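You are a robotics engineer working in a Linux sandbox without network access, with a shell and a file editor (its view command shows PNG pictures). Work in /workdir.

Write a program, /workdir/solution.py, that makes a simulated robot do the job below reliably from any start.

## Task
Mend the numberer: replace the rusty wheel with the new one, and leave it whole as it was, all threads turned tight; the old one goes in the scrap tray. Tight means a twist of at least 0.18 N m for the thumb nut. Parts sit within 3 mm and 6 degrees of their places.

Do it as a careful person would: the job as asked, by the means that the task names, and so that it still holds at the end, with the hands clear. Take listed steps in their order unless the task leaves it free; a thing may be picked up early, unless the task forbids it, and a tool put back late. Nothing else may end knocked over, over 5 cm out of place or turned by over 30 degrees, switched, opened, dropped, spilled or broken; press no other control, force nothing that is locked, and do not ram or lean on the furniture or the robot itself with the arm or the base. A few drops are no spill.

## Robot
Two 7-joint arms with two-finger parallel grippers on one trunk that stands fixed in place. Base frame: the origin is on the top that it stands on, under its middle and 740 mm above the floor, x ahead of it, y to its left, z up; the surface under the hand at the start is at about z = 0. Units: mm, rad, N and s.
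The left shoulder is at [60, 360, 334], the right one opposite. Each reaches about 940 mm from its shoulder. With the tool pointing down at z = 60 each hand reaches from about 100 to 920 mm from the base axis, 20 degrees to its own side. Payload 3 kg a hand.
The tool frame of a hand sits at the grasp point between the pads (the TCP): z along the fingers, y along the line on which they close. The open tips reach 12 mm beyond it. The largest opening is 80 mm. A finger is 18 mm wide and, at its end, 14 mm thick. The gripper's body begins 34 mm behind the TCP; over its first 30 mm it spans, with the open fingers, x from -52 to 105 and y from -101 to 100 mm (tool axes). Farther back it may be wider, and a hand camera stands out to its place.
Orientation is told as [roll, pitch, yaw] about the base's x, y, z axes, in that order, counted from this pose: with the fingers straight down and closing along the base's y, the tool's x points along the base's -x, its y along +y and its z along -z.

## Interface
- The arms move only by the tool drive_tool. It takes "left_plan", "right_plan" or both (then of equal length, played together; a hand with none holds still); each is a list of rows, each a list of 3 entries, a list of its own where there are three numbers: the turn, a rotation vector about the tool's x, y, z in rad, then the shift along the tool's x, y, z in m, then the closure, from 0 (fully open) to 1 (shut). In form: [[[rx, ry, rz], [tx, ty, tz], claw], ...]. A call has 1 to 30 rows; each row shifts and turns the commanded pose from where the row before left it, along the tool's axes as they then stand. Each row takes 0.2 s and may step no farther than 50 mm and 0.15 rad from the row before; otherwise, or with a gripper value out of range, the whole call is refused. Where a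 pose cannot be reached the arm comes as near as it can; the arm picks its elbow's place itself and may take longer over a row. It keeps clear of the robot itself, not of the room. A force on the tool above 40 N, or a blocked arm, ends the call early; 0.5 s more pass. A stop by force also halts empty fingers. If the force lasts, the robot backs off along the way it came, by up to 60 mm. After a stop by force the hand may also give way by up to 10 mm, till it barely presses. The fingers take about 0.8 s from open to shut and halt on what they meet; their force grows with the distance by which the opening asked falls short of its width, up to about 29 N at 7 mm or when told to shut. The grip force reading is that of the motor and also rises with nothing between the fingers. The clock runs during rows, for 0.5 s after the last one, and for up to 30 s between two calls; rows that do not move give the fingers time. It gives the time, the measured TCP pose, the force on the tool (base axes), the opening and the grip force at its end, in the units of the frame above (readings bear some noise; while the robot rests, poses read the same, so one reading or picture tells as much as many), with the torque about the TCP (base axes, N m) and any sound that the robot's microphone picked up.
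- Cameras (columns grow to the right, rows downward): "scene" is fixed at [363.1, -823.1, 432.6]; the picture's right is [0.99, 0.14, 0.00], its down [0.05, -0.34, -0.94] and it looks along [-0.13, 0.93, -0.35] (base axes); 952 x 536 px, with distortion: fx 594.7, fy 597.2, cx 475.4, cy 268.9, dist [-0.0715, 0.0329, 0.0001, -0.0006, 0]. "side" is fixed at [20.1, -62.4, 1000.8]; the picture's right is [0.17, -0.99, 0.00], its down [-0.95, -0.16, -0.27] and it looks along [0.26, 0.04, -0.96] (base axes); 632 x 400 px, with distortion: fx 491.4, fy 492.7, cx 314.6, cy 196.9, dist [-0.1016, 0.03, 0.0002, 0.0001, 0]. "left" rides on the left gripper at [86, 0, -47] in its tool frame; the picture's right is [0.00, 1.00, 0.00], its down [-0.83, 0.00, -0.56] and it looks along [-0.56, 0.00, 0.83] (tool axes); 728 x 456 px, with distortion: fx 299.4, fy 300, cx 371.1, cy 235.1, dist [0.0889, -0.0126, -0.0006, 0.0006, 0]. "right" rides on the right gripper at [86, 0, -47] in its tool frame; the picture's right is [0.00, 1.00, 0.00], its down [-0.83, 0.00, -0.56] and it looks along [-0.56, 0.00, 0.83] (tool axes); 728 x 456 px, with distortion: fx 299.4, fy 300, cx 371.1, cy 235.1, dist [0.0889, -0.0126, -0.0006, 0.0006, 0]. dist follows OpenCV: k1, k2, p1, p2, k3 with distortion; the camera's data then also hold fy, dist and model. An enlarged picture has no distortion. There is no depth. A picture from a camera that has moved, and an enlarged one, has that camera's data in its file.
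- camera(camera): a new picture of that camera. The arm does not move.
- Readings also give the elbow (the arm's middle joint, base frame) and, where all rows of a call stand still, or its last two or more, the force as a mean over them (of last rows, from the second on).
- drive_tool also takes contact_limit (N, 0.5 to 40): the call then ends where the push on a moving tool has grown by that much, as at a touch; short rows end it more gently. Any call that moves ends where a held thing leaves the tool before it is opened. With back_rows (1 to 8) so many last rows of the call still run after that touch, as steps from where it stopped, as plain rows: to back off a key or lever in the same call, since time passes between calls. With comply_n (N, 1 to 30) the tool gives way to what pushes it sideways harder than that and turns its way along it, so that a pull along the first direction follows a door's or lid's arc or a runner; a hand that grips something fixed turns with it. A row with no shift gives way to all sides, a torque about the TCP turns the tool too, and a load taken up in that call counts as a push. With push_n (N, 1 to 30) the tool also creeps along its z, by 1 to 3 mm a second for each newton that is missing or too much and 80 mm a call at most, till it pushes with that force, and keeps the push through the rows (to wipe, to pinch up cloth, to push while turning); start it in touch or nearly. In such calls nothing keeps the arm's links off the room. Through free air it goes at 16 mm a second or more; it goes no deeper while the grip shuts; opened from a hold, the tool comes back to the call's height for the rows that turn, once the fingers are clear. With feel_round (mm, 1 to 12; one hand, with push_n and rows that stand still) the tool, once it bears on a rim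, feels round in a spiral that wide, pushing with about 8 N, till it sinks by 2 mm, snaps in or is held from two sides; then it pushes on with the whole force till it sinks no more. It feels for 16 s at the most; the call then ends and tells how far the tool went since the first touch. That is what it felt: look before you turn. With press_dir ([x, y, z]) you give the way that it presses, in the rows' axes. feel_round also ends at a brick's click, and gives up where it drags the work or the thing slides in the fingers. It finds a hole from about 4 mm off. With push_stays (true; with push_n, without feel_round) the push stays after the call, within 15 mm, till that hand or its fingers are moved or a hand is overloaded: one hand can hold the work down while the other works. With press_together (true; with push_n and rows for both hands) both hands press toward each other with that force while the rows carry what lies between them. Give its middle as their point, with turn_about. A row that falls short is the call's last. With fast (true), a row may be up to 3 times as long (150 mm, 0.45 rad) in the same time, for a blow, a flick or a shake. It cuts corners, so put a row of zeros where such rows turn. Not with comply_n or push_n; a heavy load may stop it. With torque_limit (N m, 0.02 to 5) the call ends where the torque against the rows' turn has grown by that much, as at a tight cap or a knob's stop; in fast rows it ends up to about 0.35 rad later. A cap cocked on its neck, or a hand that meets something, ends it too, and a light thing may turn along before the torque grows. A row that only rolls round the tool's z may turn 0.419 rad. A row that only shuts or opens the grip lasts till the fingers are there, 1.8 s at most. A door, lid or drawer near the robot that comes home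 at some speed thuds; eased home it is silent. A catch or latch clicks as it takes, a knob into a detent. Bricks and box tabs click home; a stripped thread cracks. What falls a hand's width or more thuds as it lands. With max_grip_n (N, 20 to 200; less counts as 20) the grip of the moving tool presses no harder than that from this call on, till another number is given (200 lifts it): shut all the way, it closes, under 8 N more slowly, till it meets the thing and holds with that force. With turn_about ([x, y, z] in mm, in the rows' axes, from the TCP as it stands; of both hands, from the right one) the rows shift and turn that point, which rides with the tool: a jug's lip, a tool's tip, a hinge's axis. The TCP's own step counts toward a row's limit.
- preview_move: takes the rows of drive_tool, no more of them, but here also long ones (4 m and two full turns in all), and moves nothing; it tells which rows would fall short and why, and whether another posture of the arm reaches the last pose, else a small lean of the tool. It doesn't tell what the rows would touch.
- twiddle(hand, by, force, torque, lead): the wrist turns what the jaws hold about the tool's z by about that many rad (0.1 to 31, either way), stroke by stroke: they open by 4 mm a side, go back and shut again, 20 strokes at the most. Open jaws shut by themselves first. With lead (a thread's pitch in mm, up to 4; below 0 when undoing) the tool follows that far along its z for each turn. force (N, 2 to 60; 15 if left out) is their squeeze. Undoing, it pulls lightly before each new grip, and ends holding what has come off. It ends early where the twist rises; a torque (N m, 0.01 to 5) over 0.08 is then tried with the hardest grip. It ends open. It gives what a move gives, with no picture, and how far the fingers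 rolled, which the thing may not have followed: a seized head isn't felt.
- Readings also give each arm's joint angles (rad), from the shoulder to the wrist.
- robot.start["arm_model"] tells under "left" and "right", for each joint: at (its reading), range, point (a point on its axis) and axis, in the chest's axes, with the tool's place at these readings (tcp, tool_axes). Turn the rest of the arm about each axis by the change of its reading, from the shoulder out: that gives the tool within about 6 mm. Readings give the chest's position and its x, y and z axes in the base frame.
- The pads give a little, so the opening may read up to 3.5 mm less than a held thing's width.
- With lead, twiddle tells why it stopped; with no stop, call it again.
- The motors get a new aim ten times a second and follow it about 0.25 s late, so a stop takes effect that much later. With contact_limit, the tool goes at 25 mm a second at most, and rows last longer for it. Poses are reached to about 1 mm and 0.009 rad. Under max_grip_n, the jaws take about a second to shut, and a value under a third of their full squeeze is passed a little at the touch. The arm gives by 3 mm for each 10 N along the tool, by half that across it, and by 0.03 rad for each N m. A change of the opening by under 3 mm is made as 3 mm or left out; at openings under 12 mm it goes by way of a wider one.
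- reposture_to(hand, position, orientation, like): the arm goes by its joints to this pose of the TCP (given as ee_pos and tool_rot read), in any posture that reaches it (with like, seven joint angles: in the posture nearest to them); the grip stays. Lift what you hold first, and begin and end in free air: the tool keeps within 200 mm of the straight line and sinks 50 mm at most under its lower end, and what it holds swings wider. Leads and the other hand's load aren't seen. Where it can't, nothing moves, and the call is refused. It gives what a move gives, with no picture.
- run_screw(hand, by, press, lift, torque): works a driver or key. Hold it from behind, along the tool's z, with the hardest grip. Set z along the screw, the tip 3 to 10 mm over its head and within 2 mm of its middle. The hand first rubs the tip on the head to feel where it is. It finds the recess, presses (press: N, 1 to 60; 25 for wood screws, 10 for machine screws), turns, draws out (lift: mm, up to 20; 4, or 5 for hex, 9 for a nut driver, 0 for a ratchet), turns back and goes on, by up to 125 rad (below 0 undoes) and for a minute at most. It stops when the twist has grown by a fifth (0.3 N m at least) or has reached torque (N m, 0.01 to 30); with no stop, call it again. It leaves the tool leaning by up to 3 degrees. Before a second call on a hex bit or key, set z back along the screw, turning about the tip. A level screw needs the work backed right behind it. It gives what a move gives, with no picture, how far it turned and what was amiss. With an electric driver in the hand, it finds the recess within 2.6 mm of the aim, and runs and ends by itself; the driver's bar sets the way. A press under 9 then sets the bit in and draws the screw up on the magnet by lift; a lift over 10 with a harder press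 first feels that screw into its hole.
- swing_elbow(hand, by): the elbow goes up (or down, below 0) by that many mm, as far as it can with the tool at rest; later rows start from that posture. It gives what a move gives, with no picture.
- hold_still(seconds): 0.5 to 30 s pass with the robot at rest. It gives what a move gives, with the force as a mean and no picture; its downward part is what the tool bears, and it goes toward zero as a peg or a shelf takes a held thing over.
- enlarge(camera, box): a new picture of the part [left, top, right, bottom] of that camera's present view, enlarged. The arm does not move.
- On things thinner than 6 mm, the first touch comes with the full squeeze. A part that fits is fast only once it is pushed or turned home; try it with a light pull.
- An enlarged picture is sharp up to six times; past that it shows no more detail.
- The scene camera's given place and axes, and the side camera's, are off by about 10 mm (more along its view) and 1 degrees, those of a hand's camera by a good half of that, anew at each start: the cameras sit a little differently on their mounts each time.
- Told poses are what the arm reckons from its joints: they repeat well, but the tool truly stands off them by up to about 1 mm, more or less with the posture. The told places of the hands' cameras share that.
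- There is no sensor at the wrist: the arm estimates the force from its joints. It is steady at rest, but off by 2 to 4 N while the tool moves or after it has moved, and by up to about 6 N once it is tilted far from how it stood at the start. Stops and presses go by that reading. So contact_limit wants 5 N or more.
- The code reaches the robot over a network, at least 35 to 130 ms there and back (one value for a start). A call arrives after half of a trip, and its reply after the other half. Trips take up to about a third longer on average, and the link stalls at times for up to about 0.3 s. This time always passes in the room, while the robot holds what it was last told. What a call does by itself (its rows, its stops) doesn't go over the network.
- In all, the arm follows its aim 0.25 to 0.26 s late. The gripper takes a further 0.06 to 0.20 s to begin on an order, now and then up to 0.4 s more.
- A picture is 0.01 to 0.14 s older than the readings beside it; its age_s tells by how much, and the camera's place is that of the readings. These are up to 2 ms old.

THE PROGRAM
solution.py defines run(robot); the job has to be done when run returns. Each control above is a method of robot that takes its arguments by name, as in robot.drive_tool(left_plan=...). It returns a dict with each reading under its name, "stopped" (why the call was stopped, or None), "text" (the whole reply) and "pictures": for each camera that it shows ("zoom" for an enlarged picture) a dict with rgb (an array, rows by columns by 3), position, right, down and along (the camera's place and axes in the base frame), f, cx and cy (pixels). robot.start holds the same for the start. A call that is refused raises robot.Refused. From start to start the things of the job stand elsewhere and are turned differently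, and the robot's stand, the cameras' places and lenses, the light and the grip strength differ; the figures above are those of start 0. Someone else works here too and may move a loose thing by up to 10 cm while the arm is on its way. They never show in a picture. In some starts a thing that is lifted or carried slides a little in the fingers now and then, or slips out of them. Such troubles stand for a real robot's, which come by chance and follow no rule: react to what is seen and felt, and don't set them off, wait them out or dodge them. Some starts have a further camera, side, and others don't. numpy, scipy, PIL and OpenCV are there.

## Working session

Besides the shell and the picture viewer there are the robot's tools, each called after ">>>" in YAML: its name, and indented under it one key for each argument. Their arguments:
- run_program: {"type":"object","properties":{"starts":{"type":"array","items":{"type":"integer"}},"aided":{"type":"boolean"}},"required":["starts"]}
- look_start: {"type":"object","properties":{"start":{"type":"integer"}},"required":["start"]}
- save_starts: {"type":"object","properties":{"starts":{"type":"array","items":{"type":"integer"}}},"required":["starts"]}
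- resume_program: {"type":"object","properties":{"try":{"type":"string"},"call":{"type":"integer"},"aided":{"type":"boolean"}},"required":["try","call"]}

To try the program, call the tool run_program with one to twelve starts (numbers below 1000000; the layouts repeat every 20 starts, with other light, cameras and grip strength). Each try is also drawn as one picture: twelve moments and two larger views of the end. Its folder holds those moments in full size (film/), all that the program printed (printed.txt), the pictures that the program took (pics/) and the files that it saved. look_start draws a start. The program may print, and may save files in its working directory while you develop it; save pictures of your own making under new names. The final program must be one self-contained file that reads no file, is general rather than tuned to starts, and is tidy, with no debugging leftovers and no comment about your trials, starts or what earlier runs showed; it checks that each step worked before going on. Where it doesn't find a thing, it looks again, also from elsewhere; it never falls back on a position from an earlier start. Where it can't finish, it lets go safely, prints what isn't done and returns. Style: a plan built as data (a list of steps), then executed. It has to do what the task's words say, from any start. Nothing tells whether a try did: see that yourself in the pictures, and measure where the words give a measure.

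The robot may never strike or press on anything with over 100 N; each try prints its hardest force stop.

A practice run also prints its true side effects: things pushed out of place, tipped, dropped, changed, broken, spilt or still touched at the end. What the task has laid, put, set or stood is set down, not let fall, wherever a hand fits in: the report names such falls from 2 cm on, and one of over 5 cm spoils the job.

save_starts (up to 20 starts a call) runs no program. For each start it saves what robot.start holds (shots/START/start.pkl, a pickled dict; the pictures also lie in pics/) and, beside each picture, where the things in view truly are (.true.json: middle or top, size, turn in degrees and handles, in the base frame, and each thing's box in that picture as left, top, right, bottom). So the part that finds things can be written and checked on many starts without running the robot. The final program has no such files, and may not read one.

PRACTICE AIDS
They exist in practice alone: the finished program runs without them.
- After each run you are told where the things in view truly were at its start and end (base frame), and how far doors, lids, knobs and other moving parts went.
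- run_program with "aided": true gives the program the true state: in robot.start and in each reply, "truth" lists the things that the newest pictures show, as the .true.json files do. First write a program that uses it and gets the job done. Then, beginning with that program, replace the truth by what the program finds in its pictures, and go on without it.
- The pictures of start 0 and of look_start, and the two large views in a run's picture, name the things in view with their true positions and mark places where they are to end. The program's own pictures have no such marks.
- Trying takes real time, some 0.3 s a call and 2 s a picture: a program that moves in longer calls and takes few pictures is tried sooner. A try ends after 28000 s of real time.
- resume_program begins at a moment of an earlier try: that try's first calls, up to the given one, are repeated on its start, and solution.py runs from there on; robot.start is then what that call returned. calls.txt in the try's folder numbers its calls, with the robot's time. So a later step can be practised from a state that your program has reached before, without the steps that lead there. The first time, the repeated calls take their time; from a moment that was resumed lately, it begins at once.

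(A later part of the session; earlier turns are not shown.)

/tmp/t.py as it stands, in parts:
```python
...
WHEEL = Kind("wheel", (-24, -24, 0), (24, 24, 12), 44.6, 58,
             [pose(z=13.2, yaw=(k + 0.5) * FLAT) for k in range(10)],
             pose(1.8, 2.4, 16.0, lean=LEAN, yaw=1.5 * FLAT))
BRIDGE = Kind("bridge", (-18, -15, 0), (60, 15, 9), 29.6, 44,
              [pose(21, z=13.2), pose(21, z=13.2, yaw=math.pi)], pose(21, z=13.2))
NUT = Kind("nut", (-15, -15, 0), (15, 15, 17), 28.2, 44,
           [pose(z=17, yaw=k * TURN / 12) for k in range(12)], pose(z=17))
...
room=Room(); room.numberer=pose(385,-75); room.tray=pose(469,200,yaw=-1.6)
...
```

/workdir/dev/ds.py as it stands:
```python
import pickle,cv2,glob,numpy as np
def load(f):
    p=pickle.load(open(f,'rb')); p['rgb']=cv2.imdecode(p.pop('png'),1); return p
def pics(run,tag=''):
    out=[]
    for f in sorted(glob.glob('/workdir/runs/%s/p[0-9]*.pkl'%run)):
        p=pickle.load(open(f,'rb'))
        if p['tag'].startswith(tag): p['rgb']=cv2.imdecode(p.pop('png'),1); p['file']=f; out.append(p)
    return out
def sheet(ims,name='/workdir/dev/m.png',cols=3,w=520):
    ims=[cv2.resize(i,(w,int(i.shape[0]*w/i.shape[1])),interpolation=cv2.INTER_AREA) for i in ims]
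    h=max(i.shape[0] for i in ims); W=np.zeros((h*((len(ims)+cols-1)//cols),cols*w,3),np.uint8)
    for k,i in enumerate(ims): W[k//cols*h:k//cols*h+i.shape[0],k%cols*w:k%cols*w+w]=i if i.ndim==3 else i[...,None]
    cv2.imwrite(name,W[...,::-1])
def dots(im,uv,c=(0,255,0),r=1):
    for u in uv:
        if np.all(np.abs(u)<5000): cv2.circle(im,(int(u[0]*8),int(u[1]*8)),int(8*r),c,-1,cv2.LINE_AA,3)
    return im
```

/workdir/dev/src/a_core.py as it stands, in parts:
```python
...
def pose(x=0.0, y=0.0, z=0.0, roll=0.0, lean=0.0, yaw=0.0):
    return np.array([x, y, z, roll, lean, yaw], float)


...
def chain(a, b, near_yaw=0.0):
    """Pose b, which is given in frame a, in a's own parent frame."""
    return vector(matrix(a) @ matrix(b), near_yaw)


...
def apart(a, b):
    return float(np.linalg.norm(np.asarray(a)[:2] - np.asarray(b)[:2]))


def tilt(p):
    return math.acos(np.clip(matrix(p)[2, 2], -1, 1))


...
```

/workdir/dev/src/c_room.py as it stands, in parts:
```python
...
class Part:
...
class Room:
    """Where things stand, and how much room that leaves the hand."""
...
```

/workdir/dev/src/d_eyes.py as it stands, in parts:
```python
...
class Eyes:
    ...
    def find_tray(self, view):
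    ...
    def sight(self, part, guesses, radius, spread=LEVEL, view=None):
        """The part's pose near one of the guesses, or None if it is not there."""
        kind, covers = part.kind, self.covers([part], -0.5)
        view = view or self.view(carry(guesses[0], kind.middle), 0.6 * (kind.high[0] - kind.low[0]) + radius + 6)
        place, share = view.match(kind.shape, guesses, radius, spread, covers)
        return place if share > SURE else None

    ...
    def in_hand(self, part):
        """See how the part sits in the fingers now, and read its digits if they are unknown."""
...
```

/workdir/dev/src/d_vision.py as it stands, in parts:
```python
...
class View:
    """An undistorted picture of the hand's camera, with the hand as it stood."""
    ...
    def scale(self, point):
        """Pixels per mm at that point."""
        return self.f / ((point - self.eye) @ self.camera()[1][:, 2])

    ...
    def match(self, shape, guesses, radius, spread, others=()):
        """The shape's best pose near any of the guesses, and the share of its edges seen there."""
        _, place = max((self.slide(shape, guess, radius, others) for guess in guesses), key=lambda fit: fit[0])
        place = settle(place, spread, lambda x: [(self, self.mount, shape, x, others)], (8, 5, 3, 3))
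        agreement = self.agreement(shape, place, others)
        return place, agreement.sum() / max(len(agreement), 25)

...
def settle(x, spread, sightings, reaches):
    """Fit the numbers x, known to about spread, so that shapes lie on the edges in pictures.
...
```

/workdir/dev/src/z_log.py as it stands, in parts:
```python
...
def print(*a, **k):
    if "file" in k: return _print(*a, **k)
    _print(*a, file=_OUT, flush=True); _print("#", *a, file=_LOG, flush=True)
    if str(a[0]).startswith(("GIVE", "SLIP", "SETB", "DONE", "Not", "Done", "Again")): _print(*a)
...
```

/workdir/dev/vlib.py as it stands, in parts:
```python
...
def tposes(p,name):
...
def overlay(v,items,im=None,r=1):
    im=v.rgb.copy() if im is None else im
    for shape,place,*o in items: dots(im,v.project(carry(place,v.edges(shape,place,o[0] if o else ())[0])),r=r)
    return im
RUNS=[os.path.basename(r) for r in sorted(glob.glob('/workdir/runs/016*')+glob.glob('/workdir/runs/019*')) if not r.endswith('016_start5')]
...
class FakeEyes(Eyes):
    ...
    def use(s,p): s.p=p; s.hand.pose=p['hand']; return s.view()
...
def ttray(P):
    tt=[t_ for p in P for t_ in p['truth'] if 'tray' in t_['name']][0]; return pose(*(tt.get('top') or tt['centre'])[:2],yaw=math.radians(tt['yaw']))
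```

```bash
cd /workdir/dev; cat > t10.py <<'E'
from vlib import *
import vlib, collections
M=pickle.load(open('mounts3.pkl','rb')); R=collections.defaultdict(list); ims=[]; rng=np.random.default_rng(0)
_m=View.match
def match(s,*a,**k):
    global L; L=_m(s,*a,**k); return L
View.match=match
for run in RUNS:
    P=pics(run); room=Room([]); E=FakeEyes(room,M[run][0]); room.numberer=M[run][1]
    for p in P:
        tag,_,name=p['tag'].partition(':')
        if tag=='tray' and run=='019_start25':
            E.hand.load=Part('',WHEEL,None,held=p['held']); v=E.use(p); q=E.find_tray(v); E.hand.load=None; ims.append(overlay(v,[(TRAY_SHAPE,q)])); print(q,ttray([p]))
        if not name or tag in('grip',): continue
        kind={'nut':NUT,'bridge':BRIDGE}.get(name,WHEEL); tn={'nut':'thumb nut','bridge':'brass bridge','wheel 2':'rusty wheel'}.get(name,'wheel')
        part=Part(name,kind,None,held=p['held']); v=E.use(p); key=(tag,tn[-6:] if tn!='rusty wheel' else 'rusty')
        if tag=='held':
            h=chain(p['hand'],p['held']); c=min(tposes(p,tn),key=lambda q:np.linalg.norm(q[:3]-h[:3])); part.held=p['held']+pose(*rng.normal(0,[1.5,0,1.5]))
            ok=E.in_hand(part); e=chain(p['hand'],part.held); R[key].append([ok,*(e-c)[:3],57.3*tilt(e)])
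            if not ok: ims.append(overlay(v,[(kind.shape,h)]))
            continue
        c=[q for q in tposes(p,tn) if apart(q,p['hand'])<32]
        if not c: continue
        c=max(c,key=lambda q:q[2]); c[2]=round(c[2]); g=c+pose(*rng.normal(0,3 if tag in('loose','put') else .5,2),yaw=rng.normal(0,.04))
        q=E.sight(part,[g],10 if tag in('loose','put') else 2,LEVEL); e=L[0]-c
        R[key].append([L[1],*e[:3],57.3*e[5]*(kind is not NUT)])
        if q is None: ims.append(overlay(v,[(kind.shape,L[0])]))
        for k2 in (WHEEL,BRIDGE,NUT):
            if tag=='loose':
                E.sight(Part('',k2,None),[g+pose(0,(k2 is kind)*30,yaw=a) for a in k2.yaws[::3]],10,LEVEL); R[('neg',str(k2.width),key[1])].append([L[1],0,0,0,0])
for k in sorted(R):
    a=np.array(R[k],float); print(k,len(a),'share %.2f %.2f %.2f'%(a[:,0].min(),np.median(a[:,0]),a[:,0].max()),*([] if k[0]=='neg' else [a[:,1:].mean(0),a[:,1:].std(0),abs(a[:,1:]).max(0)]))
print(len(ims)); sheet(ims[:12],cols=4,w=420)
E
python t10.py
```

```text
[485.1  192.54   0.     0.    -0.     2.22] [486.   193.     0.     0.     0.    -0.93]
('held', 'bridge') 42 share 1.00 1.00 1.00 [ 0.13  0.   -0.48  0.19] [0.49 0.38 0.41 0.13] [1.39 0.89 1.17 0.49]
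('held', 'mb nut') 42 share 1.00 1.00 1.00 [-0.05 -0.02 -0.03  1.56] [1.36 0.48 0.63 0.8 ] [3.14 1.24 1.38 4.16]
('held', 'rusty') 13 share 1.00 1.00 1.00 [ 0.2   0.09 -0.06  0.2 ] [0.43 0.34 0.27 0.16] [0.82 0.56 0.67 0.55]
('held', 'wheel') 115 share 1.00 1.00 1.00 [0.17 0.25 0.15 0.62] [0.53 0.42 0.47 0.5 ] [1.41 1.33 1.32 4.56]
('loose', 'bridge') 16 share 0.47 0.88 0.91 [ 0.03  0.12 -0.28 -0.07] [0.57 0.68 0.29 0.79] [1.06 2.49 1.03 3.08]
('loose', 'mb nut') 16 share 0.60 0.72 0.76 [-0.06 -0.02  0.03  0.  ] [0.35 0.43 0.08 0.  ] [0.61 0.71 0.16 0.  ]
('loose', 'wheel') 65 share 0.86 0.92 0.97 [0.01 0.07 0.   0.06] [0.57 0.49 0.18 0.29] [1.24 1.26 0.4  0.77]
('neg', '28.8', 'bridge') 16 share 0.29 0.36 0.43
('neg', '28.8', 'mb nut') 16 share 0.05 0.07 0.13
('neg', '28.8', 'wheel') 65 share 0.13 0.26 0.35
('neg', '29.6', 'bridge') 16 share 0.07 0.21 0.35
('neg', '29.6', 'mb nut') 16 share 0.11 0.20 0.30
('neg', '29.6', 'wheel') 65 share 0.09 0.17 0.24
('neg', '44.6', 'bridge') 16 share 0.06 0.10 0.13
('neg', '44.6', 'mb nut') 16 share 0.07 0.10 0.13
('neg', '44.6', 'wheel') 65 share 0.01 0.10 0.16
('put', 'bridge') 21 share 0.47 0.90 0.96 [-0.54  0.04 -0.58 -0.07] [0.93 0.69 0.36 0.69] [3.8  1.98 1.47 3.05]
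('put', 'mb nut') 21 share 0.66 0.75 0.79 [-0.32 -0.02  0.01  0.  ] [0.59 0.33 0.08 0.  ] [1.41 0.68 0.17 0.  ]
('put', 'rusty') 13 share 0.69 0.74 0.82 [-0.28 -0.14 -0.05 -0.18] [0.41 0.37 0.15 0.26] [0.71 0.97 0.33 0.63]
('put', 'wheel') 57 share 0.81 0.89 0.97 [ 0.15  0.17 -0.12  0.2 ] [0.54 0.42 0.18 1.04] [1.5  1.41 0.51 6.09]
('seat', 'bridge') 13 share 0.86 0.94 0.96 [-0.57 -0.07 -0.57  0.02] [0.55 0.29 0.18 0.13] [1.51 0.73 0.88 0.27]
('seat', 'mb nut') 13 share 0.70 0.75 0.79 [-0.59 -0.01  0.03  0.  ] [0.68 0.39 0.11 0.  ] [2.03 1.09 0.19 0.  ]
('seat', 'rusty') 13 share 0.67 0.77 0.80 [0.12 0.08 0.22 0.05] [0.5  0.3  0.09 0.3 ] [1.09 0.62 0.37 0.68]
('seat', 'wheel') 26 share 0.80 0.86 0.91 [ 0.05  0.08 -0.08 -0.14] [0.51 0.25 0.14 1.72] [1.14 0.79 0.36 6.  ]
('seated', 'bridge') 8 share 0.32 0.94 0.96 [-0.52  0.1  -0.44 -0.39] [0.81 1.   0.22 1.08] [1.8  2.61 0.69 3.23]
('seated', 'mb nut') 8 share 0.69 0.75 0.77 [-0.18  0.11  0.02  0.  ] [0.61 0.24 0.09 0.  ] [1.29 0.44 0.16 0.  ]
('seated', 'wheel') 24 share 0.78 0.85 0.91 [ 0.47  0.17 -0.01 -0.05] [0.44 0.41 0.1  1.5 ] [1.22 0.76 0.19 4.71]
5
```

View /workdir/dev/m.png

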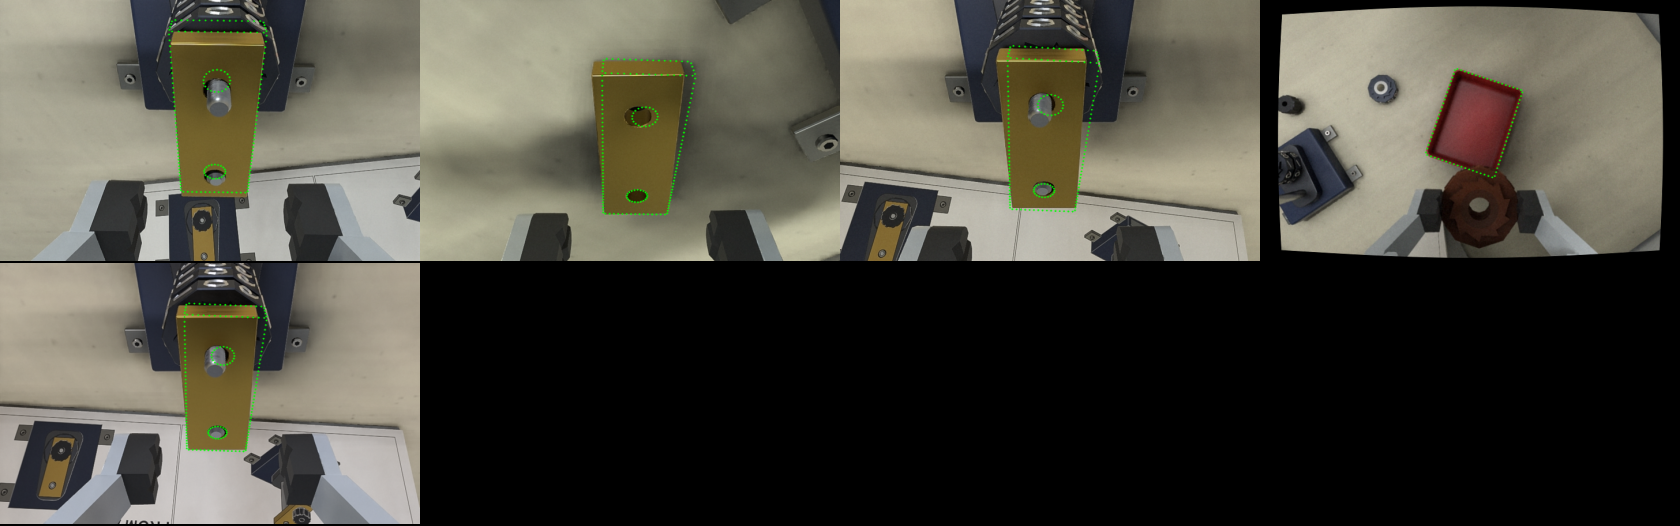

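```bash
cd /workdir/dev; python - <<'E'
s=open('src/d_vision.py').read()
s=s.replace('''        place = settle(place, spread, lambda x: [(self, self.mount, shape, x, others)], (8, 5, 3, 3))''','''        extent = np.ptp(np.vstack([solid.points for solid in shape]), axis=0).max() * self.scale(place[:3])
        reaches = np.rint(np.geomspace(np.clip(0.04 * extent, 5, 16), 3, 5))
        place = settle(place, spread, lambda x: [(self, self.mount, shape, x, others)], [*reaches, 3])''')
open('src/d_vision.py','w').write(s)
s=open('t10.py').read()
s=s.replace("E.sight(part,[g],10","E.sight(part,[chain(chain(g,pose(*kind.middle,yaw=a)),pose(*-kind.middle)) for a in (0,-.05,.05,-.1,.1,-.15,.15)[:1 if kind is NUT else 7]],10")
s=s.replace("            if not ok: ims","            if kind is NUT and len(ims)<7 and abs(e-c)[:2].max()>1.8: ims.append(overlay(v,[(kind.shape,e)],r=2)[:,130:600])\n            if not ok: ims").replace("tag=='tray' and","0 and").replace("if tag=='loose':","if 0:")
open('t10.py','w').write(s)
E
python t10.py | grep -E "bridge|'seat"
```

```text
('held', 'bridge') 42 share 1.00 1.00 1.00 [ 0.13  0.   -0.48  0.19] [0.49 0.38 0.41 0.13] [1.39 0.89 1.17 0.49]
('loose', 'bridge') 16 share 0.86 0.88 0.91 [-0.05 -0.02 -0.29  0.12] [0.51 0.3  0.31 0.17] [0.79 0.75 1.03 0.39]
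('put', 'bridge') 21 share 0.57 0.90 0.96 [-0.48 -0.09 -0.6   0.07] [0.94 0.53 0.35 0.21] [3.8  1.41 1.47 0.56]
('seat', 'bridge') 13 share 0.85 0.93 0.96 [-0.55 -0.07 -0.57  0.01] [0.61 0.29 0.19 0.13] [1.51 0.73 0.93 0.26]
('seat', 'mb nut') 13 share 0.71 0.75 0.80 [-0.59 -0.01  0.03  0.  ] [0.68 0.39 0.1  0.  ] [2.04 1.09 0.19 0.  ]
('seat', 'rusty') 13 share 0.67 0.77 0.80 [   0.12    0.08    0.22 -221.49] [  0.5    0.3    0.09 175.17] [  1.09   0.63   0.36 360.2 ]
('seat', 'wheel') 26 share 0.80 0.85 0.91 [   0.05    0.08   -0.12 -207.92] [  0.51   0.25   0.14 177.64] [  1.14   0.79   0.35 361.51]
('seated', 'bridge') 8 share 0.88 0.94 0.96 [-0.38 -0.27 -0.48  0.05] [0.72 0.31 0.23 0.18] [1.38 0.67 0.96 0.3 ]
('seated', 'mb nut') 8 share 0.69 0.75 0.77 [-0.17  0.11  0.    0.  ] [0.59 0.24 0.08 0.  ] [1.24 0.42 0.18 0.  ]
('seated', 'wheel') 24 share 0.79 0.85 0.90 [   0.47    0.17   -0.01 -179.83] [  0.44   0.42   0.11 179.74] [  1.22   0.76   0.2  361.49]
```

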